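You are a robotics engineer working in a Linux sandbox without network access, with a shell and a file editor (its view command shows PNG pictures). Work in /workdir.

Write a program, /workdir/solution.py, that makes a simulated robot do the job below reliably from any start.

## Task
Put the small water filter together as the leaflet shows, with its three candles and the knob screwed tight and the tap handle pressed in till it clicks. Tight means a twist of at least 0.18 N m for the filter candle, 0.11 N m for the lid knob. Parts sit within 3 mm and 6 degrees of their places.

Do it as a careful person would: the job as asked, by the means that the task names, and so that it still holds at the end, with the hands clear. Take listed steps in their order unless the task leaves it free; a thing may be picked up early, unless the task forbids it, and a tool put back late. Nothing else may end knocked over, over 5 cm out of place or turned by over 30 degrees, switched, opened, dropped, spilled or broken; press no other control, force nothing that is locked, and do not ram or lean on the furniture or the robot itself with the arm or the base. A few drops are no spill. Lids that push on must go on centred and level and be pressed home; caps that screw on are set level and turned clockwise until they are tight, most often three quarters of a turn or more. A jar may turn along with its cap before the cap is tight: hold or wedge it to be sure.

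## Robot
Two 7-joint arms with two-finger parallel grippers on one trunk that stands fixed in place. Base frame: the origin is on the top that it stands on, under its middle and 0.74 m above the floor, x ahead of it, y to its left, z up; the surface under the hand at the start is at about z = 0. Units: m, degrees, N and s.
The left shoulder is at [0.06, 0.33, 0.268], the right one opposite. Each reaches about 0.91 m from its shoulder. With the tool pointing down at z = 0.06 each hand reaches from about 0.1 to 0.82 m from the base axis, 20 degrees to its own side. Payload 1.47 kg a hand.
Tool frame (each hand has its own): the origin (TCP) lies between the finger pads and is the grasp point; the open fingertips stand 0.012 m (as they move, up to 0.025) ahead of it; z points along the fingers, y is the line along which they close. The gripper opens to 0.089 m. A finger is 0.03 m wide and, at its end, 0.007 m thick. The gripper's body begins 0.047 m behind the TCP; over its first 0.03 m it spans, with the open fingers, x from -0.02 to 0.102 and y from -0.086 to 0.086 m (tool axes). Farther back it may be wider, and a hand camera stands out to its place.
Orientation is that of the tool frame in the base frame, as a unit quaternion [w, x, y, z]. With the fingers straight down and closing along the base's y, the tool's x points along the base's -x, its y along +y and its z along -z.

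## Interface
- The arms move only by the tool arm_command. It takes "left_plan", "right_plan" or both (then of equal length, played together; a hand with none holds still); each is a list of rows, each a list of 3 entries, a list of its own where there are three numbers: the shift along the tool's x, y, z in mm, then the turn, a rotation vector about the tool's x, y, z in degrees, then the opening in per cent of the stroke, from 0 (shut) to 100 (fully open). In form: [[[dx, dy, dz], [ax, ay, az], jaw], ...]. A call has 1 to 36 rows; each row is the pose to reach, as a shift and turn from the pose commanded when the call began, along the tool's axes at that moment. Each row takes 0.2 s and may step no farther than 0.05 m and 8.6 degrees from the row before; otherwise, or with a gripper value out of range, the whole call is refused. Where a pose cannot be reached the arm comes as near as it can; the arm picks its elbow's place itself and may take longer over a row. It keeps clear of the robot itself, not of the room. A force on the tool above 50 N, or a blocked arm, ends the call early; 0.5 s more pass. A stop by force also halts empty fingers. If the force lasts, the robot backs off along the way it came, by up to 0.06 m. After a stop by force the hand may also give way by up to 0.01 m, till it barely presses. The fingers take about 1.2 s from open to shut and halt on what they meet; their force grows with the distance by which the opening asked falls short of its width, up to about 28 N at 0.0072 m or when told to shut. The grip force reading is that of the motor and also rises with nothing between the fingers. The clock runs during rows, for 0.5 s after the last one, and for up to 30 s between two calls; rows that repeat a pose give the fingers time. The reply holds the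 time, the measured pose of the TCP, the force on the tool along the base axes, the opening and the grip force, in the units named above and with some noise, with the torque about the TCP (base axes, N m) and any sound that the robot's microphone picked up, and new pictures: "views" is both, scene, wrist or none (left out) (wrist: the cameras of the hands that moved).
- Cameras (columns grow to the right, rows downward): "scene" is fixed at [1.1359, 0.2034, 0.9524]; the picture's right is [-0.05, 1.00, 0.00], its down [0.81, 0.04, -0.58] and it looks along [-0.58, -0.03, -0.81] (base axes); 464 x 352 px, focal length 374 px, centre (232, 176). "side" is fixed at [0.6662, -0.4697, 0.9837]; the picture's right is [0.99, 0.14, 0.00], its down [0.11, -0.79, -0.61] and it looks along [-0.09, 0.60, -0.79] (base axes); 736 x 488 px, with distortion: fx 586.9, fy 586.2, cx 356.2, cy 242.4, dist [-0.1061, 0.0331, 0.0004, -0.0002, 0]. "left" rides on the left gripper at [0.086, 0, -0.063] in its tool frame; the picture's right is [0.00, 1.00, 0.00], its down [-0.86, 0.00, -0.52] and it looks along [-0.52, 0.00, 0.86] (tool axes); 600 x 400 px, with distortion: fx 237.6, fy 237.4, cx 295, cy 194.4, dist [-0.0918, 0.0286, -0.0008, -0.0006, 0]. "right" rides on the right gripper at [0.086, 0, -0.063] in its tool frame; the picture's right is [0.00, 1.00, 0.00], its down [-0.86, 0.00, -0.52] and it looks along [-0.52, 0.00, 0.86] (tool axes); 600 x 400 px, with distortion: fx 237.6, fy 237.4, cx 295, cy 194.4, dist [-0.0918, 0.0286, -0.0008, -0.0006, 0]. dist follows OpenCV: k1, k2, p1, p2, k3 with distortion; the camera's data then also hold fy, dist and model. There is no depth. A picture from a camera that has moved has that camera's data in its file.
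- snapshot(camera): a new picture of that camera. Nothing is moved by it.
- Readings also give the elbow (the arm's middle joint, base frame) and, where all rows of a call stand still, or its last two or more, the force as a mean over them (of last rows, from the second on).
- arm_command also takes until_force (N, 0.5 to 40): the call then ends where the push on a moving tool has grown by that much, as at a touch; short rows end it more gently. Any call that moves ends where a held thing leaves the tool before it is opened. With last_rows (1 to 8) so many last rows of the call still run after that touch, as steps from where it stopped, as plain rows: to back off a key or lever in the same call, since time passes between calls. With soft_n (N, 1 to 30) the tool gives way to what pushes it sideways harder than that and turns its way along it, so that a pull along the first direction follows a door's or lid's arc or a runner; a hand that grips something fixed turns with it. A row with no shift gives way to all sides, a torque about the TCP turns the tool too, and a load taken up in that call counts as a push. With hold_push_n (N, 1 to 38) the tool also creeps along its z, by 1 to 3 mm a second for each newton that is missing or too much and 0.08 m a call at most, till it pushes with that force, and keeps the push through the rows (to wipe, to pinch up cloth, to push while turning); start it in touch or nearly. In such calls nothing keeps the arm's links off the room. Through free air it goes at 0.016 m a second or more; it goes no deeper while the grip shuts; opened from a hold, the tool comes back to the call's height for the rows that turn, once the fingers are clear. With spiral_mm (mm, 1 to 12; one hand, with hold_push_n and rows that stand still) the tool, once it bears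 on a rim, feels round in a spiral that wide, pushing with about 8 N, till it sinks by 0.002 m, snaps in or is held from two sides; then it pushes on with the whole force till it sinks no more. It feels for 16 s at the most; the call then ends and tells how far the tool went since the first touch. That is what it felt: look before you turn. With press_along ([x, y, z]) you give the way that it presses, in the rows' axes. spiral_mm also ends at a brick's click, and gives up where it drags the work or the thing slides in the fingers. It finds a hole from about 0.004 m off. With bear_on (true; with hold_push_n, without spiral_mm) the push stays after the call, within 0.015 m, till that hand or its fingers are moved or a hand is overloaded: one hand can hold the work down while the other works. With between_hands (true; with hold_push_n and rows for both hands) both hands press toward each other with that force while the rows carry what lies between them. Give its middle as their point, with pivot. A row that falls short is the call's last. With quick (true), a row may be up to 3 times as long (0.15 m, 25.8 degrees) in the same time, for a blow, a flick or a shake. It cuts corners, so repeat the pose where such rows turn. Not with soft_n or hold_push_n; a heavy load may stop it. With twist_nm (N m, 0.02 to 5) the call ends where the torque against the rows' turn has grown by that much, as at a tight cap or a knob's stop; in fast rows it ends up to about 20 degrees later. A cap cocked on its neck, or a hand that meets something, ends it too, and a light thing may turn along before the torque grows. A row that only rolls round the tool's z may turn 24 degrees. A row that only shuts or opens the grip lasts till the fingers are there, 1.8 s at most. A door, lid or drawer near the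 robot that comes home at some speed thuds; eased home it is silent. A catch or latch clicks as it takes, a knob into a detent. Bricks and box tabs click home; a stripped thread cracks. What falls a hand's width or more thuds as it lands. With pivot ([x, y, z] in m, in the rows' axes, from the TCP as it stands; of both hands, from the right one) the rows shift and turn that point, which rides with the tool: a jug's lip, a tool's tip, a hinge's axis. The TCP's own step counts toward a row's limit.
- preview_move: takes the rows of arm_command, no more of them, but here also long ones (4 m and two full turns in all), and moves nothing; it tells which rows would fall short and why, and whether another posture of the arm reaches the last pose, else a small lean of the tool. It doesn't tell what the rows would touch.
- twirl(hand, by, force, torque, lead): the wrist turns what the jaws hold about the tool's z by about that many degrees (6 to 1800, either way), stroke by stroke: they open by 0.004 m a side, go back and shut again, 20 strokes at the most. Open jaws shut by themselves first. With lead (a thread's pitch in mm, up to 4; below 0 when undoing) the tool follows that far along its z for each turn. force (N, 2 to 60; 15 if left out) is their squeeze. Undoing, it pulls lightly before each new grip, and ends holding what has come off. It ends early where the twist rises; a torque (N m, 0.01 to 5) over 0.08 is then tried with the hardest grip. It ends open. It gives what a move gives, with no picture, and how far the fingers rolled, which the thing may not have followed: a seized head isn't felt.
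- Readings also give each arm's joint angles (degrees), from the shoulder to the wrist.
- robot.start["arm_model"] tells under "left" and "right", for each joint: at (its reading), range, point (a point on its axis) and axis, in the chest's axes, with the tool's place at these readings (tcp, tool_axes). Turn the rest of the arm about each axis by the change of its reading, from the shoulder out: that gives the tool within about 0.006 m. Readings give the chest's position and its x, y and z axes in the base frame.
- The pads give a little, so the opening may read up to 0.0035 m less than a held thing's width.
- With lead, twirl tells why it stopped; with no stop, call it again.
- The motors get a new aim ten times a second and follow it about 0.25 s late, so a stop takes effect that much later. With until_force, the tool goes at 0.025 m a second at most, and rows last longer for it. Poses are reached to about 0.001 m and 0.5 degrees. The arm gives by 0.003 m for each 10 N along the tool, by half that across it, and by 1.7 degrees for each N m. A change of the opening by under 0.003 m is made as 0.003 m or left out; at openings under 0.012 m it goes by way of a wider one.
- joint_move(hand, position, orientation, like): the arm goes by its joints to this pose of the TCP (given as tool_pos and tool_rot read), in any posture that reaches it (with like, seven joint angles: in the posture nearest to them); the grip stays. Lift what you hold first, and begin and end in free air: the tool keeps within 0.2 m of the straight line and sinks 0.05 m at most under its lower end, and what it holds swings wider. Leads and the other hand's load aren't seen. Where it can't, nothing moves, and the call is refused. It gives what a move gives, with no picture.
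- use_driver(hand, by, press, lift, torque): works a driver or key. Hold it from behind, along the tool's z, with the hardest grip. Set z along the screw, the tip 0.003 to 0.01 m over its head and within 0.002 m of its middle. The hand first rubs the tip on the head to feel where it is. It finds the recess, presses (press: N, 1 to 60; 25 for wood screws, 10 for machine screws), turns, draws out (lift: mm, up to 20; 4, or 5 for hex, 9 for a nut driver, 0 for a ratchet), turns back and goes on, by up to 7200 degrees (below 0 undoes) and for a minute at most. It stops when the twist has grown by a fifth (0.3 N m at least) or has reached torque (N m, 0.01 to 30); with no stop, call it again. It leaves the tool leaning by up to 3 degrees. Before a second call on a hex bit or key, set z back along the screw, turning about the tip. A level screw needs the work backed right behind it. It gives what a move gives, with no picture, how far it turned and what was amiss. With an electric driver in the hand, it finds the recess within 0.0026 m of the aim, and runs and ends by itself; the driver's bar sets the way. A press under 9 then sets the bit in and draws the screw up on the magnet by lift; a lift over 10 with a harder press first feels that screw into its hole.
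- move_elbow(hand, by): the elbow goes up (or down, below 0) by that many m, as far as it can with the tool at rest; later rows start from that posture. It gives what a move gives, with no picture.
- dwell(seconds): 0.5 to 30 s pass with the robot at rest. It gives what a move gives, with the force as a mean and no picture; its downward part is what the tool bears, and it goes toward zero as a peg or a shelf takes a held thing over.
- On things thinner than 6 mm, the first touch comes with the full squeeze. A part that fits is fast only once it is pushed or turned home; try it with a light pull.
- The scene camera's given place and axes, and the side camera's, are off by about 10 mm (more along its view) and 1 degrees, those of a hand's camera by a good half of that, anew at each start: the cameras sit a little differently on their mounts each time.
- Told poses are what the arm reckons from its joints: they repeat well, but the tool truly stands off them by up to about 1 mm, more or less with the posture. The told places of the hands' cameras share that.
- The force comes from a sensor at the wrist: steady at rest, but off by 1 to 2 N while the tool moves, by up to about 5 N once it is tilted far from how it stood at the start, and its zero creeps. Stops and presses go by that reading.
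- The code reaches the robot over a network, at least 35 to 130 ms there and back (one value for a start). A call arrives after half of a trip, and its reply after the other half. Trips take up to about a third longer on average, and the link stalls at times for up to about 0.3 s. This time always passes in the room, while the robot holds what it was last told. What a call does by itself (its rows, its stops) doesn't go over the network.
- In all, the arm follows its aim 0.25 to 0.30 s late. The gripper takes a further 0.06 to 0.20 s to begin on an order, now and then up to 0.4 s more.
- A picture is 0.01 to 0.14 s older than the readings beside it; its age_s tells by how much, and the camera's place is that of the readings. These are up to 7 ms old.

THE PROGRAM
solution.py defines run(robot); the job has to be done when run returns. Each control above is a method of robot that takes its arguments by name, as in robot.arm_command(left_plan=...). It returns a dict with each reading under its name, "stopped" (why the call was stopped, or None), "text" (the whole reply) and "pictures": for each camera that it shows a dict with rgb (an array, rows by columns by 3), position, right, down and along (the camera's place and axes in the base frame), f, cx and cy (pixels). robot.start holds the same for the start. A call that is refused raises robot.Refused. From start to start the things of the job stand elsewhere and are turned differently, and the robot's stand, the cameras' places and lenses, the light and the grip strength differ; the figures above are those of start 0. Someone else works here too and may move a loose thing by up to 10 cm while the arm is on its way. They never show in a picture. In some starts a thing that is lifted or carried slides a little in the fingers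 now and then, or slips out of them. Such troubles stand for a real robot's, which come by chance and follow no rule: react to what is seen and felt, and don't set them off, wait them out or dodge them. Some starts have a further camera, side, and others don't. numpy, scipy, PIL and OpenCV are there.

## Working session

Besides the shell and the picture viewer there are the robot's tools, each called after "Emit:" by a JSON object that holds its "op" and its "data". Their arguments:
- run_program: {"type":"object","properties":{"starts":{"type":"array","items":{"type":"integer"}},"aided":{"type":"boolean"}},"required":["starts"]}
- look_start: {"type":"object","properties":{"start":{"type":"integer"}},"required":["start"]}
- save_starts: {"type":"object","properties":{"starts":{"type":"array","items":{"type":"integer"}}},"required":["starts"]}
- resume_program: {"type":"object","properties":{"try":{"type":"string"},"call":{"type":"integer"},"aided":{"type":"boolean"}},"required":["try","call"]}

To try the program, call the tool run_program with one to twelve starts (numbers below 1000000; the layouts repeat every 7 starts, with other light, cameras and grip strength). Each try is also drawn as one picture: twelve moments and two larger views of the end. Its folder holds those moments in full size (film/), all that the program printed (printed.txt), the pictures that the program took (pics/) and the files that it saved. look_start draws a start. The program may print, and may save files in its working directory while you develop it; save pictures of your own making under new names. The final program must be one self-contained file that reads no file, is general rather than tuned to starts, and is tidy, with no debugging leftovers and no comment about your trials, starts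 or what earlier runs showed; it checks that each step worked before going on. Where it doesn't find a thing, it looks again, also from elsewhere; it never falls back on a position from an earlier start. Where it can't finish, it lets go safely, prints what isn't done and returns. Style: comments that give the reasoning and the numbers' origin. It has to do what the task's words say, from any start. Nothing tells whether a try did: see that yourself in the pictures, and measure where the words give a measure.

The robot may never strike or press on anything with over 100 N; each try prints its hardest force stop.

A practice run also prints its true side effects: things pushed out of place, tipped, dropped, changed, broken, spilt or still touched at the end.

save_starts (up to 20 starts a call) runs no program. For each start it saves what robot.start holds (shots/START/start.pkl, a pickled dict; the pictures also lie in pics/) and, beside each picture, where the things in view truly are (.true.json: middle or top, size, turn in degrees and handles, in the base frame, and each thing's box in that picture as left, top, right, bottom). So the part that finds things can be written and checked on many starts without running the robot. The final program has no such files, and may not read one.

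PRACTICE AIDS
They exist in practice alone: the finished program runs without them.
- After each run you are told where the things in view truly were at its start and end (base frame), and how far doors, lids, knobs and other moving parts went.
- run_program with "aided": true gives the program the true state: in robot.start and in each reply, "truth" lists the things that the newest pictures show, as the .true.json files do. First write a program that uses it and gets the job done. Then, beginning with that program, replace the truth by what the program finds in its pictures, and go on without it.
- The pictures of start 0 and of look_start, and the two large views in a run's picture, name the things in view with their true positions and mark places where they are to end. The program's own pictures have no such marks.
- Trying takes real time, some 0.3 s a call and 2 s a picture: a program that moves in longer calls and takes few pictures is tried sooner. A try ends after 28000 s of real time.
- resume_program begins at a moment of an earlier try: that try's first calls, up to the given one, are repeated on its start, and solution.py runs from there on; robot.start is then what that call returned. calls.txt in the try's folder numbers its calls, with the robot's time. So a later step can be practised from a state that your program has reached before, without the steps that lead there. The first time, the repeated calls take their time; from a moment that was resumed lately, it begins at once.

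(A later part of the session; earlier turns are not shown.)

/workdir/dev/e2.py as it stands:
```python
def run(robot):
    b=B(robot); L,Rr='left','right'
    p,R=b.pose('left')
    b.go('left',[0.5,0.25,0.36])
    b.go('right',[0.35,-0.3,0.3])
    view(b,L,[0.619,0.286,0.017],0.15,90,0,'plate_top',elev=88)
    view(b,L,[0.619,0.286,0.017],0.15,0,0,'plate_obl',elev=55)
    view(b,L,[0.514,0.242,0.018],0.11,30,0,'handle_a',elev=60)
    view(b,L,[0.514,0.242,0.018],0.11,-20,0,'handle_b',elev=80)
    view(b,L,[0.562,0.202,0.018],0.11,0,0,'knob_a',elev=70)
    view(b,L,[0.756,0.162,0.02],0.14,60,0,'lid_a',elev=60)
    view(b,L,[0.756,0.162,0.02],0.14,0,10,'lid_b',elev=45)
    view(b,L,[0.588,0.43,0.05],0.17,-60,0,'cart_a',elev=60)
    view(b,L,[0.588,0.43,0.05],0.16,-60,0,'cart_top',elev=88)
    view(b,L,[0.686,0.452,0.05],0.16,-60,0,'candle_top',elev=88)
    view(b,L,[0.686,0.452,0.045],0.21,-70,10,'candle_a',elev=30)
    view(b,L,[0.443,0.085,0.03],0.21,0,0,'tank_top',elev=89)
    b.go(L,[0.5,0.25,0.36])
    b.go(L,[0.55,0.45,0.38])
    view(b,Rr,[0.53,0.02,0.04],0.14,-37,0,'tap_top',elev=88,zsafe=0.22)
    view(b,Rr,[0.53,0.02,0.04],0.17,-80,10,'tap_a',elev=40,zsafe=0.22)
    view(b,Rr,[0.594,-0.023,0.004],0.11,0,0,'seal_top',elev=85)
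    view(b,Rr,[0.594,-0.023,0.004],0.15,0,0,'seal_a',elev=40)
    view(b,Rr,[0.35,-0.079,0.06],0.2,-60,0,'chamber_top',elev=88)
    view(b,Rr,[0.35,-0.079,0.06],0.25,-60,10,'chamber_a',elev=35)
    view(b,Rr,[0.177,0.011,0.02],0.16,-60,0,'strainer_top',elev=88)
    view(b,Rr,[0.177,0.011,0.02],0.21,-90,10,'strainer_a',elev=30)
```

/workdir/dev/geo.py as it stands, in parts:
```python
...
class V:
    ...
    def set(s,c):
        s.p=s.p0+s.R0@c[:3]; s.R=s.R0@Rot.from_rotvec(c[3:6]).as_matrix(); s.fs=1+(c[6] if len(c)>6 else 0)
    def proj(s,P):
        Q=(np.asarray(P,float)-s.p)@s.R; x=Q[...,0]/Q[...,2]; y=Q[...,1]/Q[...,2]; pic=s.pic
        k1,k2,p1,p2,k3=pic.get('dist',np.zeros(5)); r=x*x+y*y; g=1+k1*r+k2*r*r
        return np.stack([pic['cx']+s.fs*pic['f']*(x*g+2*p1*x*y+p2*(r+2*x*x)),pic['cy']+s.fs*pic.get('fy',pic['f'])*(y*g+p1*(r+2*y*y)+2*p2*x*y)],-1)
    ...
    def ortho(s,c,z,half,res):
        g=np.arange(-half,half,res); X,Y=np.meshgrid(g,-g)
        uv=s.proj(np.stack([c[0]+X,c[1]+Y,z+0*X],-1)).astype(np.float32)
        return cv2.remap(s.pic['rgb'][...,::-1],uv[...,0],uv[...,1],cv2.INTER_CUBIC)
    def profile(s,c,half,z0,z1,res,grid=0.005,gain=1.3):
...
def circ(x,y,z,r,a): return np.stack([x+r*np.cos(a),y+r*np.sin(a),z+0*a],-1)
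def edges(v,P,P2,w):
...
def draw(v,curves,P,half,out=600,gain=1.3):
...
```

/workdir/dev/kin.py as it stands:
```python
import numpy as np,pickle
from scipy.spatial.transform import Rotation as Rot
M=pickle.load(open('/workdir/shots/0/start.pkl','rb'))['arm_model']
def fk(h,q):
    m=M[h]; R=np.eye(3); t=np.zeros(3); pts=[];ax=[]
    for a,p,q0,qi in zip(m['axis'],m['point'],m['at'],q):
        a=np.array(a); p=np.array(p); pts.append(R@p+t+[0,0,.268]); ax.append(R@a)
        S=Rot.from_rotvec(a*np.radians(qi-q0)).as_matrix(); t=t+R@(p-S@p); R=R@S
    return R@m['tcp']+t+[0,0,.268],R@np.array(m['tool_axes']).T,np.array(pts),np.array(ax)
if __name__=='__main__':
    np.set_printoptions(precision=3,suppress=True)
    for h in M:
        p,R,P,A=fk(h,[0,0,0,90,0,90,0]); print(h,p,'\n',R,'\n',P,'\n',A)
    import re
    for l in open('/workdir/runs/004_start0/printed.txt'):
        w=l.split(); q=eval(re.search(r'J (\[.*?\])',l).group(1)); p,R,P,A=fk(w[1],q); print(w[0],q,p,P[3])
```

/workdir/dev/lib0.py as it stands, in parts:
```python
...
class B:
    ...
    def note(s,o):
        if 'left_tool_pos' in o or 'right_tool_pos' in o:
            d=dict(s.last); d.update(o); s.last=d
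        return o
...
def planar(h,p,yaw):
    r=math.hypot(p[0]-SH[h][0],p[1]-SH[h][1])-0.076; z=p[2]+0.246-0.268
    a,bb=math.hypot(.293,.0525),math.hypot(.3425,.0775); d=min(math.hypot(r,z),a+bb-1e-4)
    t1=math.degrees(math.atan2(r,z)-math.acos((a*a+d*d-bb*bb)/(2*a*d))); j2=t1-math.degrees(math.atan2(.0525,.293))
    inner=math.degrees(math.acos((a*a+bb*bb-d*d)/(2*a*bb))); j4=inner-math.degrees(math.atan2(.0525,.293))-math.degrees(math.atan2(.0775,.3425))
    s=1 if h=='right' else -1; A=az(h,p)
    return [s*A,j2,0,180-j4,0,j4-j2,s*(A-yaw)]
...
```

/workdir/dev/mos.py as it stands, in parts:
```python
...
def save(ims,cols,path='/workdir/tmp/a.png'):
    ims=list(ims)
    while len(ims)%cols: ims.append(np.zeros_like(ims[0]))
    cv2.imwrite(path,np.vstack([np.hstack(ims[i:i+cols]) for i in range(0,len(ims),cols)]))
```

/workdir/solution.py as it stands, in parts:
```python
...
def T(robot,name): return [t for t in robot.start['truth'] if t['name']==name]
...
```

```bash
cd /workdir/dev; cat > cal0.py <<'EOF'
from geo import *; from mos import save
import glob
d='/workdir/runs/005_start0/'
seals=np.array([[0.594,-0.023],[0.598,0.112],[0.654,0.0]])
def redblobs(v):
    im=v.pic['rgb'].astype(np.float32); m=((im[...,0]>1.7*im[...,1]+5)).astype('uint8')
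    n,l,st,c=cv2.connectedComponentsWithStats(m); return c[1:][st[1:,4]>40]
out={}
for H in 'LR':
    vs=[V(f[:-4]) for f in sorted(glob.glob(d+H+'*.pkl'),key=lambda f:int(f.split('/')[-1][1:-4]))]
    obs=[]
    for v in vs:
        bl=redblobs(v)
        for k,s in enumerate(seals):
            u=v.proj([*s,0.004])
            if len(bl) and (np.array([*s,0])-v.p)@v.R[:,2]>0.05 and 25<u[0]<575 and 25<u[1]<260:
                e=np.linalg.norm(bl-u,axis=1)
                if e.min()<20: obs.append((v,k,bl[e.argmin()]))
    def res(x):
        for v in vs: v.set(x[:6])
        return np.concatenate([v.proj([*x[6+2*k:8+2*k],0.004])-u for v,k,u in obs])
    r=least_squares(res,np.r_[np.zeros(6),seals.ravel()],loss='soft_l1',f_scale=0.5); x=r.x
    print(H,len(obs),np.round(x[:3]*1000,2),np.round(np.degrees(x[3:6]),2),np.round((x[6:]-seals.ravel())*1000,2),'rms',np.sqrt(np.mean(r.fun**2)))
    # edge based
    x=np.r_[x,0.0148,0.0,0.008]
    A=np.linspace(0,2*np.pi,48,endpoint=False)
    for it in range(4):
        E=[]
        for v in vs: v.set(x[:6])
        for v,k,u in obs:
            c=x[6+2*k:8+2*k]; nrm=np.c_[np.cos(A),np.sin(A)]; near=((v.p[:2]-c)@nrm.T>x[12])
            z=np.where(near,0,x[14]); 
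            q,n,ok=edges(v,circ(*c,z,x[12],A),circ(*c,z,x[12],A+.01),2.5); E.append((v,k,A[ok],near[ok],q[ok],n[ok]))
        def res2(x):
            for v in vs: v.set(x[:6])
            return np.concatenate([((v.proj(circ(*x[6+2*k:8+2*k],np.where(nr,0,x[14]),x[12],a))-q)*n).sum(1)+x[13] for v,k,a,nr,q,n in E])
        r=least_squares(res2,x,loss='soft_l1',f_scale=0.3,x_scale='jac'); x=r.x
    print(H,np.round(x[:3]*1000,2),np.round(np.degrees(x[3:6]),2),np.round((x[6:12]-seals.ravel())*1000,2),x[12:],'rms',np.sqrt(np.mean(r.fun**2)))
    for v,k,a,nr,q,n in E:
        rr=least_squares(lambda c:((v.proj(circ(*c,np.where(nr,0,x[14]),x[12],a))-q)*n).sum(1)+x[13],x[6+2*k:8+2*k],loss='soft_l1',f_scale=.3)
        print('  ',v.name,k,np.round((rr.x-x[6+2*k:8+2*k])*1000,2),end=';')
    print(); out[H]=x[:6]
pickle.dump(out,open('cal0.pkl','wb'))
ims=[]
for n in ['gripf100','gripf40','gripf12','grips']:
    v=V(d+n); v.set(out['R']); p=np.array(v.d['state']['left_tool_pos']); 
    v.p=v.p-[0,0,p[2]]; ims.append(v.profile(p,0.11,-0.04,0.16,0.0003,0.01,1.6))
save(ims,2)
EOF
python3 cal0.py
```

```text
L 35 [-4.72  2.98 -3.62] [-0.69  0.27 -0.24] [-1.67  1.31 -1.08  0.48 -1.3   0.63] rms 0.4945965370460013
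L [-4.73  3.13 -4.14] [-0.63  0.28 -0.26] [-1.64  1.34 -1.09  0.43 -1.33  0.76] [0.01502771 0.08706383 0.00785676] rms 0.2546294409022405
   L0 0 [-0.44 -0.01];   L0 1 [ 0.2  -0.06];   L1 1 [0.12 0.15];   L1 2 [0.16 0.23];   L2 0 [ 0.12 -0.1 ];   L2 1 [0.06 0.01];   L2 2 [-0.01 -0.11];   L3 1 [0.   0.21];   L4 0 [ 0.05 -0.03];   L4 1 [-0.13  0.04];   L4 2 [-0.04 -0.03];   L5 0 [-0.24 -0.25];   L5 1 [-0.29 -0.2 ];   L5 2 [-0.31 -0.26];   L6 0 [0.08 0.38];   L6 1 [0.07 0.29];   L6 2 [-0.08  0.34];   L7 0 [0.29 0.09];   L7 1 [0.11 0.07];   L7 2 [0.19 0.05];   L8 0 [ 0.18 -0.04];   L8 1 [ 0.18 -0.2 ];   L8 2 [0.17 0.04];   L10 0 [-0.02 -0.2 ];   L10 1 [-0.16 -0.16];   L10 2 [-0.06 -0.16];   L13 1 [ 0.2  -0.16];   L13 2 [ 0.09 -0.03];   L14 0 [-0.17  0.06];   L14 1 [-0.13 -0.05];   L16 0 [-0.24  0.07];   L16 1 [-0.36 -0.04];   L16 2 [-0.34 -0.05];   L17 1 [0.   0.17];   L17 2 [-0.    0.09];
R 24 [ 4.53 -2.8  -7.77] [0.15 0.59 0.05] [ 0.42  0.41  0.76 -0.51  0.73 -0.22] rms 0.1825001261362721
R [ 4.29 -2.9  -8.45] [0.12 0.64 0.09] [ 0.35  0.38  0.74 -0.54  0.7  -0.21] [0.01505878 0.36310572 0.00780744] rms 0.2662026952300903
   R0 0 [0.23 0.01];   R0 1 [0.13 0.28];   R0 2 [0.26 0.06];   R1 0 [-0.38 -0.32];   R1 1 [-0.33 -0.02];   R1 2 [-0.31 -0.07];   R2 0 [ 0.26 -0.1 ];   R2 1 [ 0.28 -0.03];   R2 2 [ 0.24 -0.09];   R3 0 [-0.09  0.1 ];   R3 1 [-0.15  0.15];   R3 2 [-0.13  0.12];   R4 1 [-0.04  0.17];   R5 1 [-0.   -0.04];   R6 1 [ 0.33 -0.23];   R7 0 [-0.12  0.05];   R7 1 [-0.18 -0.1 ];   R7 2 [-0.18 -0.06];   R8 0 [ 0.07 -0.24];   R8 1 [-0.01 -0.29];   R10 0 [0.02 0.07];   R10 1 [ 0.07 -0.21];   R10 2 [-0.05 -0.12];   R11 0 [-0.14  0.16];
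```

View /workdir/tmp/a.png

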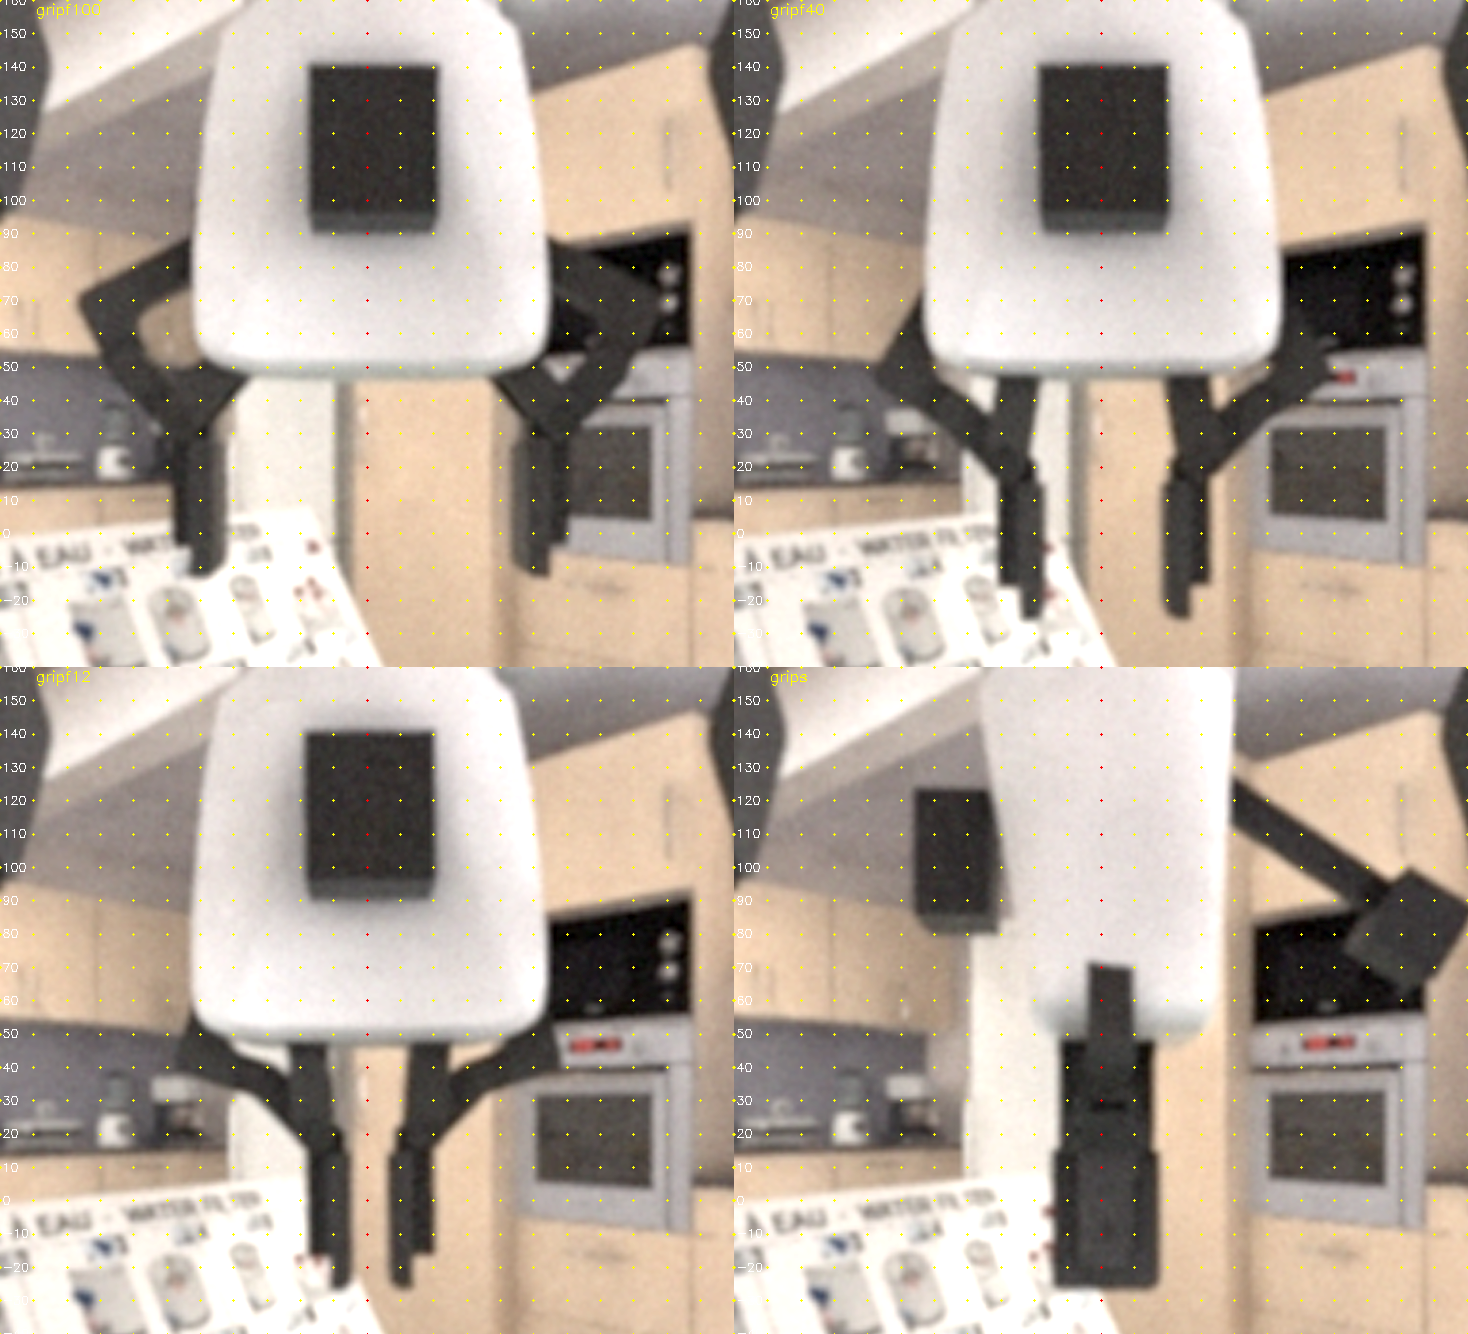

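```bash
cd /workdir/dev
cat > m1.py <<'EOF'
from geo import *; from mos import save
import glob
cal=pickle.load(open('cal0.pkl','rb'))
def load(path):
    v=V(path); st=v.d['state']
    dl=np.linalg.norm(v.p0-st['left_tool_pos']); dr=np.linalg.norm(v.p0-st['right_tool_pos'])
    v.h='L' if abs(dl-.1066)<abs(dr-.1066) else 'R'; v.set(cal[v.h]); return v
D4='/workdir/runs/004_start0/'; D5='/workdir/runs/005_start0/'
def fitc(vs,x0,w=(3,2,1.5),free=(0,1,2,3),mask=None,N=72,tag=''):
    x=np.array(x0,float); A=np.linspace(0,2*np.pi,N,endpoint=False); free=list(free)
    for wi in w:
        E=[]
        for v in vs:
            q,n,ok=edges(v,circ(*x,A),circ(*x,A+.01),wi)
            if mask is not None:
                d=v.p[:2]-x[:2]; cs=(np.c_[np.cos(A),np.sin(A)]@d-x[3])/np.linalg.norm(d); ok&=(cs<0) if mask=='far' else (cs>0)
            E.append((v,A[ok],q[ok],n[ok]))
        def res(y):
            z=x.copy(); z[free]=y
            return np.concatenate([((v.proj(circ(*z,a))-q)*n).sum(1) for v,a,q,n in E])
        r=least_squares(res,x[free],loss='cauchy',f_scale=.4,x_scale=0.001); x[free]=r.x
    print(tag,np.round(x*1000,2),'med',np.round(np.median(abs(r.fun)),2),len(r.fun)); return x
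A=np.linspace(0,2*np.pi,60,endpoint=False)
if __name__=='__main__':
    vs=[load(D4+'plate_top'),load(D4+'plate_obl')]+[load(D5+f'L{k}') for k in (9,10,11)]
    rim=fitc(vs,[.618,.287,.034,.072],tag='plate rim outer',mask='far')
    post=fitc(vs,[*rim[:2],.030,.007],tag='post')
    v=vs[1]; ims=[v.profile(rim,.08,-.02,.06,.00016),vs[0].ortho(rim,.03,.04,.00016)]
    ims=[cv2.resize(ims[0],(1000,500)),cv2.resize(vs[3].ortho(rim,.03,.08,.00032),(500,500))]
    cv2.imwrite('/workdir/tmp/a.png',np.hstack(ims))
    vs=[load(D4+'tank_top')]+[load(D5+f'L{k}') for k in (15,16,17)]
    tk=fitc(vs,[.419,.103,.135,.072],tag='tank rim',w=(5,3,2,1.5))
    save([draw(v,[circ(*tk,A)],[*tk[:2],.08],160,500,1.6) for v in vs],4,'/workdir/tmp/b.png')
    a=cv2.imread('/workdir/tmp/a.png'); b=cv2.imread('/workdir/tmp/b.png'); cv2.imwrite('/workdir/tmp/a.png',np.vstack([np.pad(a,((0,0),(0,500),(0,0))),b]))
EOF
python3 m1.py
```

```text
plate rim outer [618.   286.9   30.01  72.01] med 0.47 275
post [618.2  286.85  34.04   7.  ] med 0.31 358
tank rim [417.2  103.61 135.78  70.1 ] med 0.48 249
```

View /workdir/tmp/a.png

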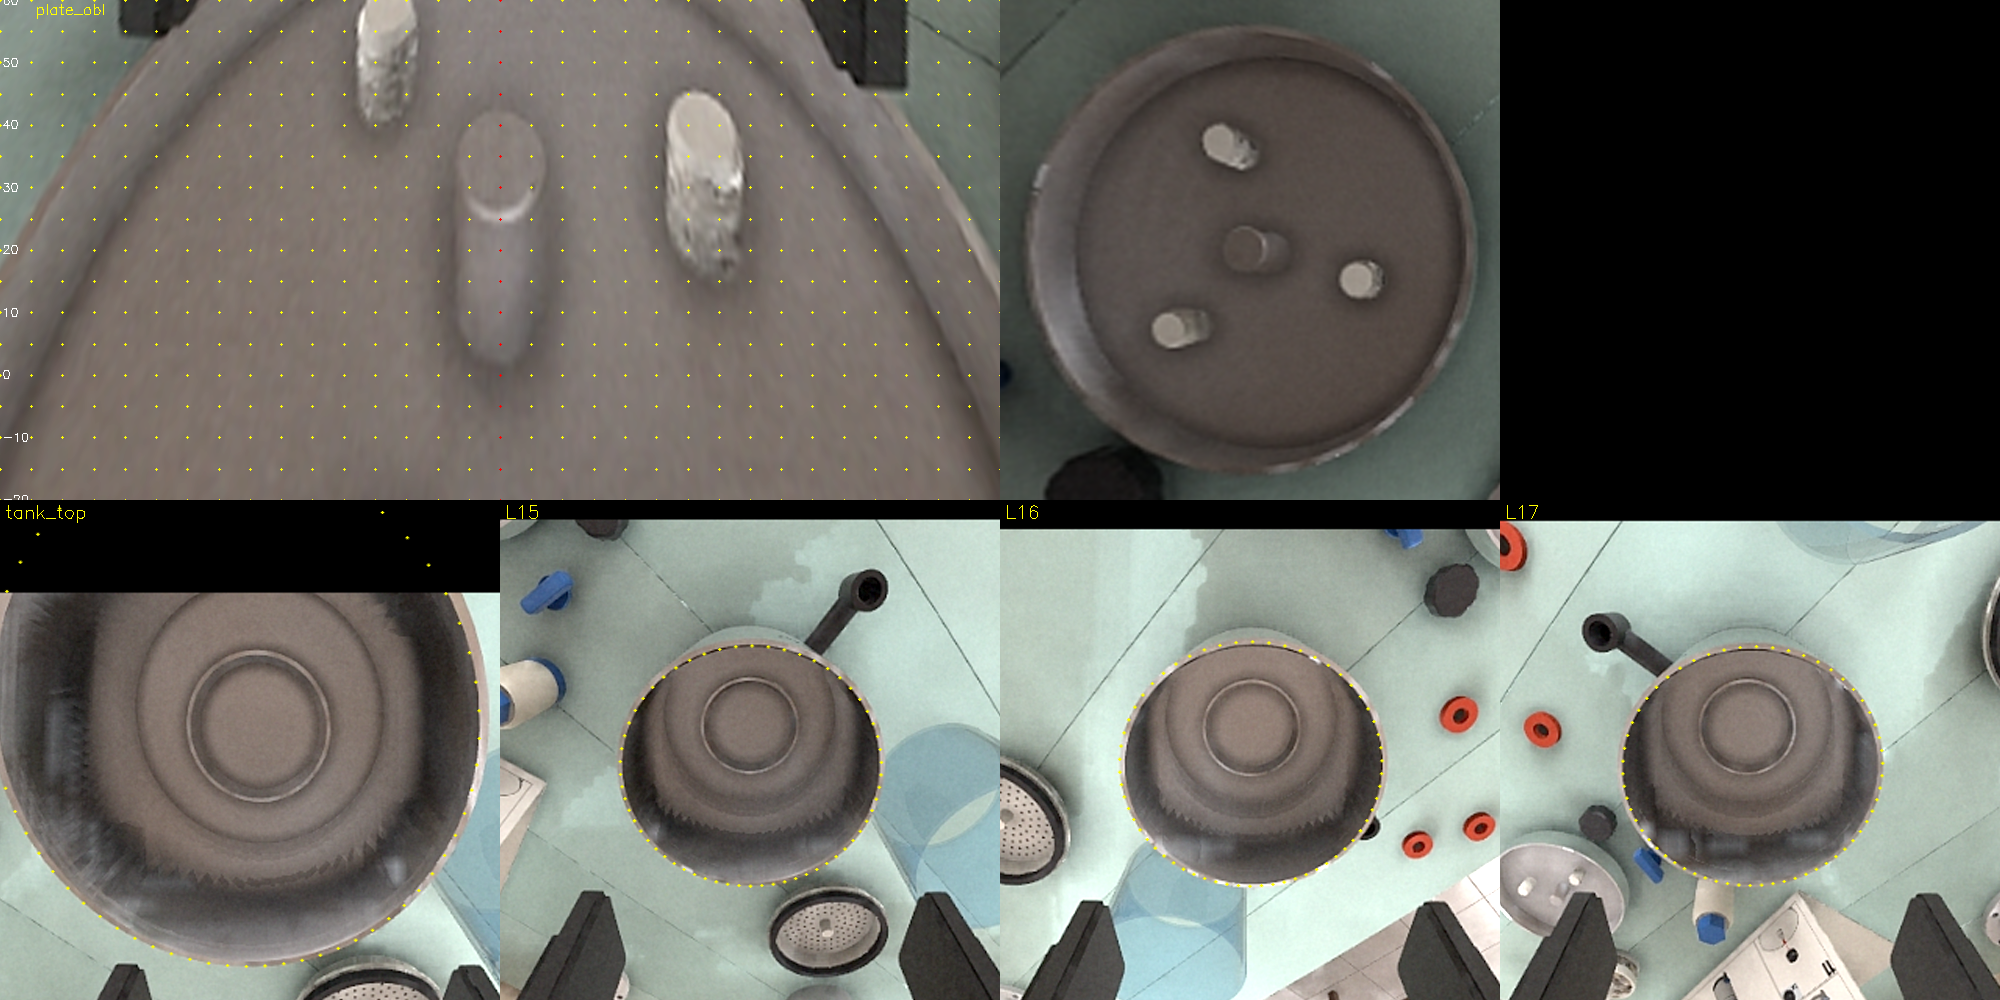

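```bash
cd /workdir/dev; cat > m2.py <<'EOF'
from m1 import *
from scipy.ndimage import maximum_filter
def evid(vs,c,rr,zz,N=60):
    a=np.linspace(0,2*np.pi,N,endpoint=False); Z,Rr,Aa=np.meshgrid(zz,rr,a,indexing='ij'); S=0;W=0
    for v in vs:
        uv=v.proj(circ(c[0],c[1],Z,Rr,Aa)); t=v.proj(circ(c[0],c[1],Z,Rr,Aa+.01))-uv; t/=np.linalg.norm(t,axis=-1,keepdims=True); n=np.stack([t[...,1],-t[...,0]],-1)
        im=np.log(v.img+10)
        def sm(q): q=q.reshape(-1,N*len(rr),2).astype(np.float32); return cv2.remap(im,q[...,0],q[...,1],cv2.INTER_LINEAR).reshape(*Z.shape,3)
        g=np.sqrt(np.linalg.norm(sm(uv+.6*n)-sm(uv-.6*n),axis=-1)); ok=(uv[...,0]>2)&(uv[...,0]<597)&(uv[...,1]>2)&(uv[...,1]<397)
        S=S+(g*ok).sum(-1); W=W+ok.sum(-1)
    return S/np.maximum(W,1)
def peaks(vs,c,r,z,tag,n=8,st=.00025):
    rr=np.arange(*r,st); zz=np.arange(*z,2*st); E=evid(vs,c,rr,zz); m=(maximum_filter(E,7)==E); i,j=np.nonzero(m); o=np.argsort(-E[i,j])[:n]
    print(tag,' '.join('(r%.1f z%.1f %.2f)'%(rr[j[k]]*1e3,zz[i[k]]*1e3,E[i[k],j[k]]) for k in o))
def centre(vs,c,r,z):
    from scipy.optimize import minimize
    f=lambda x:-evid(vs,c+x*.001,np.array(r),np.array(z),120).sum()
    o=minimize(f,[0,0],method='Nelder-Mead',options=dict(initial_simplex=[[0,0],[1,0],[0,1]],xatol=.05)); return c+o.x*.001
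if __name__=='__main__':
    L=lambda *k:[load(D5+f'L{i}') for i in k]; R=lambda *k:[load(D5+f'R{i}') for i in k]; N=lambda *k:[load(D4+i) for i in k]
    vs=N('plate_top','plate_obl')+L(9,10,11); c=np.array([.6181,.2869]); peaks(vs,c,(.004,.076),(0,.04),'plate')
    for a in (45+0,): pass
    v=vs[3]; g=v.ortho(c,.03,.05,.0002)[...,0]; n,l,st,ce=cv2.connectedComponentsWithStats((g>g.max()*.8).astype('uint8'))
    for q in ce[1:][st[1:,4]>500]:
        x=fitc(vs,[c[0]-.05+q[0]*.0002,c[1]+.05-q[1]*.0002,.03,.005],mask='far',tag='stud'); print(np.hypot(*(x[:2]-c)),np.degrees(np.arctan2(*(x[:2]-c)[::-1]))); peaks(vs,x,(.002,.01),(0,.04),'stud',4)
    vs=N('tank_top')+L(15,16,17); c=centre(vs,np.array([.4185,.1035]),[.069,.072],[.135]); print(c); peaks(vs,c,(.02,.076),(0,.14),'tank')
    vs=L(15,17,7,8,6,5); x=fitc(vs,[.515,.031,.056,.011],mask='far',tag='tap',w=(5,3,2)); print(np.hypot(*(x[:2]-c)),np.degrees(np.arctan2(*(x[:2]-c)[::-1]))); peaks(vs,x,(.003,.015),(0.01,.07),'tap')
    vs=N('lid_a','lid_b')+L(1,2,3,4); c=centre(vs,np.array([.755,.163]),[.072],[.01]); print(c); peaks(vs,c,(.002,.076),(0,.05),'lid')
    vs=N('cart_a','cart_top')+L(11,12); c=centre(vs,np.array([.587,.431]),[.007],[.097]); print(c); peaks(vs,c,(.004,.036),(0,.1),'cart')
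    vs=N('candle_top','candle_a')+L(11,12); c=centre(vs,np.array([.685,.453]),[.02],[.068]); print(c); peaks(vs,c,(.01,.025),(0,.09),'candle')
    vs=N('strainer_top','strainer_a')+R(12,13,14); c=centre(vs,np.array([.177,.011]),[.067],[.033]); print(c); peaks(vs,c,(.004,.076),(0,.04),'strainer',12)
    vs=N('chamber_top','chamber_a')+R(9,10,11); c=centre(vs,np.array([.35,-.079]),[.0675],[.115]); print(c); peaks(vs,c,(.055,.076),(-0.01,.125),'chamber')
    vs=N('seal_a')+R(0,1,2,3); c=np.array([.59435,-.0226]); peaks(vs,c,(.003,.018),(-0.005,.015),'seal')
    vs=N('knob_a','plate_top')+L(0,1,2,3,4); c=centre(vs,np.array([.561,.203]),[.0165],[.022]); print(c); peaks(vs,c,(.005,.02),(-0.005,.03),'knob')
EOF
python3 m2.py
```

```text
plate (r7.0 z33.5 0.46) (r68.8 z33.0 0.45) (r72.0 z30.5 0.43) (r67.8 z14.5 0.39) (r71.5 z6.5 0.35) (r66.5 z9.5 0.34) (r68.8 z5.0 0.34) (r64.8 z21.0 0.33)
stud [608.46 321.62  30.86   5.31] med 0.18 151
0.03603563061847056 105.5173381468667
stud (r6.0 z29.5 0.61) (r6.5 z15.5 0.46) (r6.8 z18.0 0.46) (r3.3 z9.5 0.35)
stud [652.66 277.28  29.79   5.83] med 0.25 190
0.03587800149949037 -15.555649122588534
stud (r6.3 z28.0 0.67) (r2.8 z4.5 0.34) (r2.3 z15.5 0.27)
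[0.41865705 0.10334113]
tank (r69.0 z135.0 0.66) (r35.5 z34.5 0.63) (r37.5 z28.5 0.52) (r38.0 z35.0 0.51) (r36.0 z40.5 0.49) (r71.8 z135.5 0.43) (r69.0 z127.0 0.40) (r35.5 z16.5 0.40)
tap [512.64  32.71  61.83  11.41] med 0.15 187
0.1175624001553809 -36.92460249713261
tap (r11.3 z61.5 0.81) (r7.0 z62.0 0.72) (r11.5 z29.0 0.57) (r12.0 z36.5 0.50) (r8.8 z69.5 0.49) (r12.0 z42.5 0.48) (r12.0 z44.5 0.48) (r4.0 z13.5 0.48)
[0.75464374 0.1627767 ]
lid (r4.0 z31.5 0.41) (r72.3 z10.0 0.39) (r8.8 z17.0 0.39) (r2.3 z29.0 0.38) (r2.0 z34.0 0.37) (r4.5 z39.5 0.37) (r4.3 z36.0 0.36) (r8.8 z30.5 0.36)
[0.58756936 0.42966547]
cart (r28.8 z35.0 0.59) (r33.3 z26.5 0.57) (r7.0 z97.5 0.54) (r31.0 z22.5 0.54) (r32.3 z34.0 0.52) (r7.5 z36.0 0.50) (r32.3 z14.0 0.49) (r34.3 z21.5 0.49)
[0.68523961 0.45302921]
candle (r15.8 z72.5 0.52) (r12.5 z86.0 0.51) (r14.0 z71.5 0.50) (r20.0 z14.5 0.49) (r20.5 z1.0 0.43) (r18.5 z74.5 0.42) (r23.5 z18.0 0.39) (r20.8 z57.5 0.38)
[0.17837241 0.01080327]
strainer (r67.3 z32.0 0.74) (r59.3 z26.0 0.74) (r59.8 z33.0 0.52) (r64.5 z15.0 0.50) (r65.3 z20.0 0.49) (r7.3 z22.0 0.48) (r73.3 z19.0 0.45) (r56.5 z12.5 0.37) (r57.5 z8.5 0.36) (r61.3 z1.0 0.36) (r64.0 z0.0 0.34) (r47.3 z4.5 0.33)
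[ 0.35033417 -0.07896109]
chamber (r67.5 z115.0 0.34) (r63.8 z1.0 0.28) (r74.3 z107.5 0.21) (r68.0 z104.5 0.21) (r73.3 z102.5 0.20) (r62.8 z104.0 0.19) (r68.2 z97.5 0.19) (r68.0 z94.0 0.19)
seal (r6.0 z8.0 0.77) (r14.5 z7.5 0.61) (r15.3 z2.0 0.59) (r10.0 z14.5 0.40)
[0.56173698 0.20230304]
knob (r16.5 z21.0 0.65) (r11.0 z-4.5 0.31) (r6.5 z3.0 0.22) (r10.0 z7.5 0.21) (r5.0 z6.0 0.21) (r7.8 z11.0 0.21) (r5.0 z-5.0 0.20) (r6.0 z20.5 0.18)
```

```bash
cd /workdir/dev
cat > lib1.py <<'EOF'
import numpy as np, cv2, pickle, math
from scipy.spatial.transform import Rotation as Rot
np.set_printoptions(precision=4,suppress=True,linewidth=200)
def q2R(q): return Rot.from_quat([q[1],q[2],q[3],q[0]]).as_matrix()
def R2q(R):
    q=Rot.from_matrix(R).as_quat(); return [float(q[3]),float(q[0]),float(q[1]),float(q[2])]
def down(yaw,pitch=0,roll=0):
    c,s=math.cos(math.radians(yaw)),math.sin(math.radians(yaw))
    R=np.array([[c,s,0],[s,-c,0],[0,0,-1.]])
    return R@Rot.from_euler('y',-pitch,degrees=True).as_matrix()@Rot.from_euler('x',roll,degrees=True).as_matrix()
CAM=np.array([0.086,0,-0.063])
SH={'left':np.array([0.06,0.33]),'right':np.array([0.06,-0.33])}
def az(h,p): return math.degrees(math.atan2(p[1]-SH[h][1],p[0]-SH[h][0]))
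def planar(h,p,yaw):
    r=math.hypot(p[0]-SH[h][0],p[1]-SH[h][1])-0.076; z=p[2]+0.246-0.268
    a,bb=math.hypot(.293,.0525),math.hypot(.3425,.0775); d=min(math.hypot(r,z),a+bb-1e-4)
    t1=math.degrees(math.atan2(r,z)-math.acos((a*a+d*d-bb*bb)/(2*a*d))); j2=t1-math.degrees(math.atan2(.0525,.293))
    inner=math.degrees(math.acos((a*a+bb*bb-d*d)/(2*a*bb))); j4=inner-math.degrees(math.atan2(.0525,.293))-math.degrees(math.atan2(.0775,.3425))
    s=1 if h=='right' else -1; A=az(h,p)
    return [s*A,j2,0,180-j4,0,j4-j2,s*(A-yaw)]
def tip(o): return 0.012+math.sqrt(0.055**2-(o/2-0.0089)**2)-0.042
def uv(a): return np.array([math.cos(math.radians(a)),math.sin(math.radians(a))])
def P(xy,z): return np.array([xy[0],xy[1],z],float)
class Shared:
    def __init__(s,robot): s.r=robot; s.last=dict(robot.start); s.n=0
class H:
    def __init__(s,sh,h):
        s.sh=sh; s.r=sh.r; s.h=h; s.sync(); s.jaw=s.opening() if s.get('grasp_force')<3 else 0.0
    def get(s,k): return s.sh.last[s.h+'_'+k]
    def opening(s): return s.get('opening')
    def pose(s): return np.array(s.get('tool_pos')),q2R(s.get('tool_rot'))
    def sync(s): s.p,s.R=s.pose()
    def note(s,o): s.sh.last.update(o); s.sh.n+=1; s.o=o; return o
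    def yaw(s):
        y=math.degrees(math.atan2(s.R[1,1],s.R[0,1]))+90; est=az(s.h,s.p)+s.get('joint angles')[6]*(1 if s.h=='left' else -1)
        return y+360*round((est-y)/360)
    def err(s):
        p,R=s.pose(); return (p-s.p)*1000,Rot.from_matrix(R@s.R.T).as_rotvec(degrees=True)
    def show(s,tag=''):
        o=s.sh.last; p,R=s.pose(); e,r=s.err()
        ex={k:v for k,v in s.o.items() if not k.startswith(('left_','right_','chest')) and k not in('text','pictures','truth','time_s','stopped','taken')}
        print('#%d'%s.sh.n,tag,s.h[0],np.round(p*1000,1),'y%.1f'%s.yaw(),'e',np.round(e,1),np.round(r,1),'F',s.get('force'),'M',s.get('moment'),'o%.1f'%(s.opening()*1000),'g',s.get('grasp_force'),(s.o.get('stopped') or '')[:200],ex or '')
    def go(s,p=None,R=None,jaw=None,step=0.04,turn=8,hold=0,**kw):
        p=s.p if p is None else np.array(p,float); R=s.R if R is None else R
        if jaw is not None: s.jaw=jaw
        while True:
            d=s.R.T@(p-s.p); rv=Rot.from_matrix(s.R.T@R).as_rotvec(degrees=True)
            n=max(1,int(np.ceil(max(np.linalg.norm(d)/step,np.linalg.norm(rv)/turn)))); m=min(n,36-hold)
            rows=[[list(map(float,d*1000*(i+1)/n)),list(map(float,rv*(i+1)/n)),float(min(100,s.jaw/0.000888))] for i in range(m)]
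            rows+=[rows[-1]]*hold
            o=s.note(s.r.arm_command(**{s.h+'_plan':rows},views='none',**kw))
            if o['stopped'] or 'hold_push_n' in kw or 'soft_n' in kw:
                if 'hold_push_n' in kw or 'soft_n' in kw or 'measured one' in o['stopped']: s.sync()
                else:
                    pm,Rm=s.pose(); dd=p-s.p
                    t=(pm-s.p)@dd/(dd@dd) if dd@dd>1e-10 else Rot.from_matrix(s.R.T@Rm).as_rotvec(degrees=True)@rv/max(rv@rv,1e-9)
                    s.p=s.p+dd*t; s.R=s.R@Rot.from_rotvec(rv*t,degrees=True).as_matrix()
                return o
            s.p=s.p+s.R@d*m/n; s.R=s.R@Rot.from_rotvec(rv*m/n,degrees=True).as_matrix()
            if m==n: return o
    def goy(s,p,yaw,pitch=0,roll=0,**kw):
        y0=s.yaw(); p0=s.p; p=np.array(p,float); n=max(1,int(np.ceil(abs(yaw-y0)/150)))
        for i in range(n): o=s.go(p0+(p-p0)*(i+1)/n,down(y0+(yaw-y0)*(i+1)/n,pitch*(i+1)/n,roll*(i+1)/n),**kw)
        return o
    def z(s,z,**kw): return s.go(P(s.p,z),**kw)
    def home(s,p,yaw):
        o=s.note(s.r.joint_move(hand=s.h,position=[float(v) for v in p],orientation=R2q(down(yaw)),like=[float(v) for v in planar(s.h,p,yaw)]))
        s.p=np.array(p,float); s.R=down(yaw); return o
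    def grip(s,w): return s.go(jaw=w)
    def dwell(s,t=0.5): return s.note(s.r.dwell(seconds=t))
    def snap(s,name,cam=None):
        c=cam or s.h; o=s.r.snapshot(camera=c); s.sh.n+=1; pic=o['pictures'][c]
        rec={'pic':pic,'truth':o.get('truth'),'state':{k:v for k,v in s.sh.last.items() if k not in('pictures','text')}}
        pickle.dump(rec,open(f'{name}.pkl','wb')); s.truth=o.get('truth'); return o
    def tr(s,*names):
        for t in s.truth or []:
            if any(n in t['name'] for n in names): print('    T',t['name'],t['centre'],'yaw',t['yaw'],'tilt',t['tilt'],t['foot_top_z'],{k:v for k,v in t.items() if k not in('name','centre','yaw','tilt','foot_top_z','size','box')} or '')
EOF
cat > e4.py <<'EOF'
def run(robot):
    sh=Shared(robot); L=H(sh,'left'); R=H(sh,'right')
    R.go([0.35,-0.33,0.3]); R.show('a'); R.dwell(); R.show('b'); R.dwell(); R.show('c')
    R.home([0.45,-0.15,0.3],-90); R.show('home'); R.dwell(); R.show('b')
    for d in ([.0003,0,0],[.0003,0,0],[0,.0005,0],[0,0,-.0005],[-.002,0,0]):
        R.go(R.p+d); R.show('small')
    Rr=down(-90,70); cam=np.array([0.52,-0.06,0.27]); R.go(cam-Rr@CAM,Rr); R.show('side')
    L.z(0.36); L.home([0.55,0.25,0.3],30); L.show('home')
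    off=np.array([-.001,.0007])
    jobs=[('handle',[.514,.242],30+0,.023,.030,.125),('knob',[.5625,.202],0,.012,.05,.125),('candle',[.686,.452],-21,.073,.05,.125),('cart',[.588,.43],-60,.075,.04,.13),('plate',[.619,.286],15,.016,.03,.16),('lid',[.756,.162],0,.021,.04,.16)]
    for name,xy,yaw,ztip,op,yy in jobs:
        xy=np.array(xy)+off
        if name=='handle': yaw=-60
        L.goy(P(xy,0.2),yaw,jaw=op); L.z(ztip+.025+.03); L.snap(name+'_pre'); L.z(ztip+.025,until_force=5); L.show(name); L.grip(0); L.show('grip'); L.z(0.2); L.snap(name+'_held')
        L.goy([.52,yy,.3+ztip+.025-.02],90); L.show('up'); R.snap(name+'_side')
        L.z(L.p[2]+.07); R.snap(name+'_under')
        if name=='handle':
            L.goy(L.p,0); R.snap(name+'_under2'); L.z(L.p[2]-.07); R.snap(name+'_side2')
        L.goy(P(xy,0.22),yaw); L.z(ztip+.03); L.z(ztip+.02,until_force=3); L.show('down'); L.grip(op); L.z(0.2)
EOF
cat lib1.py e4.py > ../solution.py
```

```text
(no output)
```

Emit:
{"op": "run_program", "data": {"starts": [0], "aided": true}}

```text
start 0: the program ran to its end; ended at 159 s after 113 calls; force stops 1, the hardest at 50 N; side effects: none; picture: runs/006_start0/film.png
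truly, at the start (base frame, m): small filter tank middle [0.443, 0.085, 0.068], turned 53.0 degrees; mineral cartridge middle [0.588, 0.43, 0.049], turned 140.0 degrees; candle plate middle [0.619, 0.286, 0.017], turned 135.0 degrees; candle seal middle [0.594, -0.023, 0.004], turned 19.0 degrees; candle seal middle [0.598, 0.112, 0.004], turned -60.0 degrees; candle seal middle [0.654, 0.0, 0.004], turned 139.0 degrees; large gasket middle [0.177, 0.011, 0.029], turned -53.0 degrees; upper chamber middle [0.35, -0.079, 0.058], turned -53.0 degrees; strainer middle [0.177, 0.011, 0.012], turned -53.0 degrees; small filter lid middle [0.756, 0.162, 0.022], turned -137.0 degrees; tap handle middle [0.514, 0.242, 0.018], turned -60.0 degrees; filter candle middle [0.633, 0.504, 0.043], turned 162.0 degrees; filter candle middle [0.686, 0.452, 0.043], turned 159.0 degrees; filter candle middle [0.45, 0.276, 0.043], turned -55.0 degrees; lid knob middle [0.562, 0.202, 0.011], turned -45.0 degrees; water filter leaflet middle [0.4, 0.522, 0.133], turned 55.0 degrees
truly, at the end (base frame, m): small filter tank middle [0.443, 0.085, 0.068], turned 53.0 degrees; mineral cartridge middle [0.588, 0.43, 0.049], turned 139.0 degrees; candle plate middle [0.623, 0.289, 0.017], turned 136.0 degrees; candle seal middle [0.594, -0.023, 0.004], turned 19.0 degrees; candle seal middle [0.598, 0.112, 0.004], turned -60.0 degrees; candle seal middle [0.654, 0.0, 0.004], turned 139.0 degrees; large gasket middle [0.177, 0.011, 0.029], turned -53.0 degrees; upper chamber middle [0.35, -0.079, 0.058], turned -53.0 degrees; strainer middle [0.177, 0.011, 0.012], turned -53.0 degrees; small filter lid middle [0.748, 0.175, 0.022], turned -134.0 degrees; tap handle middle [0.514, 0.242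, 0.018], turned -60.0 degrees; filter candle middle [0.633, 0.504, 0.043], turned 162.0 degrees; filter candle middle [0.685, 0.453, 0.043], turned 160.0 degrees; filter candle middle [0.45, 0.276, 0.043], turned -55.0 degrees; lid knob middle [0.561, 0.205, 0.011], turned -45.0 degrees
ow a turn about the tool's z of": [230.0, -190.0], 'stops so far': '1, the hardest at 50 N'}
#89 up l [520.  160.4 321.6] y90.0 e [0.  0.4 0.6] [-0.  -0.   0.2] F [0.3, 0.0, -1.7] M [-0.01, 0.04, -0.01] o14.0 g 27.5  {"left joints allow a turn about the tool's z of": [280.0, -60.0], 'stops so far': '1, the hardest at 50 N'}
#95 down l [617.6 287.2  41.4] y15.0 e [-0.4  0.5  0. ] [-0.1  0.1  0.3] F [0.3, 0.1, -1.8] M [-0.02, 0.06, 0.0] o14.0 g 28.0 stopped in row 1 (left hand): the force on the tool changed by as much as was asked; the commanded pose now lies on the row's line, as far along as the tool got {"left joints allow a turn about the tool's z of": [230.0, -190.0], 'stops so far': '1, the hardest at 50 N', 'stopped in row 1 (left hand)': "the force on the tool changed by as much as was asked; the commanded pose now lies on the row's line, as far along as the tool got"}
#101 lid l [741.5 173.8  53. ] y-0.0 e [-13.5  11.1   0. ] [-0.1  0.   1.4] F [0.0, -0.2, 0.2] M [-0.03, 0.0, -0.01] o40.4 g 0.1 stopped in row 1 (left hand): the force on the tool changed by as much as was asked; the commanded pose now lies on the row's line, as far along as the tool got {"left joints allow a turn about the tool's z of": [200.0, -170.0], 'stops so far': '1, the hardest at 50 N', 'stopped in row 1 (left hand)': "the force on the tool changed by as much as was asked; the commanded pose now lies on the row's line, as far along as the tool got"}
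#102 grip l [742.3 174.3  55. ] y-0.0 e [-12.7  11.6   2. ] [ 0.  -0.1  1.4] F [0.3, -1.2, 2.7] M [0.02, -0.01, 0.01] o7.5 g 27.4  {"left joints allow a turn about the tool's z of": [200.0, -170.0], 'stops so far': '1, the hardest at 50 N'}
#105 up l [507.1 166.4 326.4] y90.0 e [-12.9   6.4   0.4] [-0.2 -0.1  1.3] F [0.1, -0.1, -1.6] M [0.0, 0.02, 0.0] o7.5 g 27.8  {"left joints allow a turn about the tool's z of": [280.0, -60.0], 'stops so far': '1, the hardest at 50 N'}
#111 down l [734.5 173.8  55.2] y-0.0 e [-20.5  11.1   0. ] [ 0.  -0.2  4.4] F [-0.2, -0.1, 0.1] M [0.03, -0.03, 0.01] o7.5 g 27.7 stopped in row 1 (left hand): the force on the tool changed by as much as was asked; the commanded pose now lies on the row's line, as far along as the tool got {"left joints allow a turn about the tool's z of": [210.0, -170.0], 'stops so far': '1, the hardest at 50 N', 'stopped in row 1 (left hand)': "the force on the tool changed by as much as was asked; the commanded pose now lies on the row's line, as far along as the tool got"}
```

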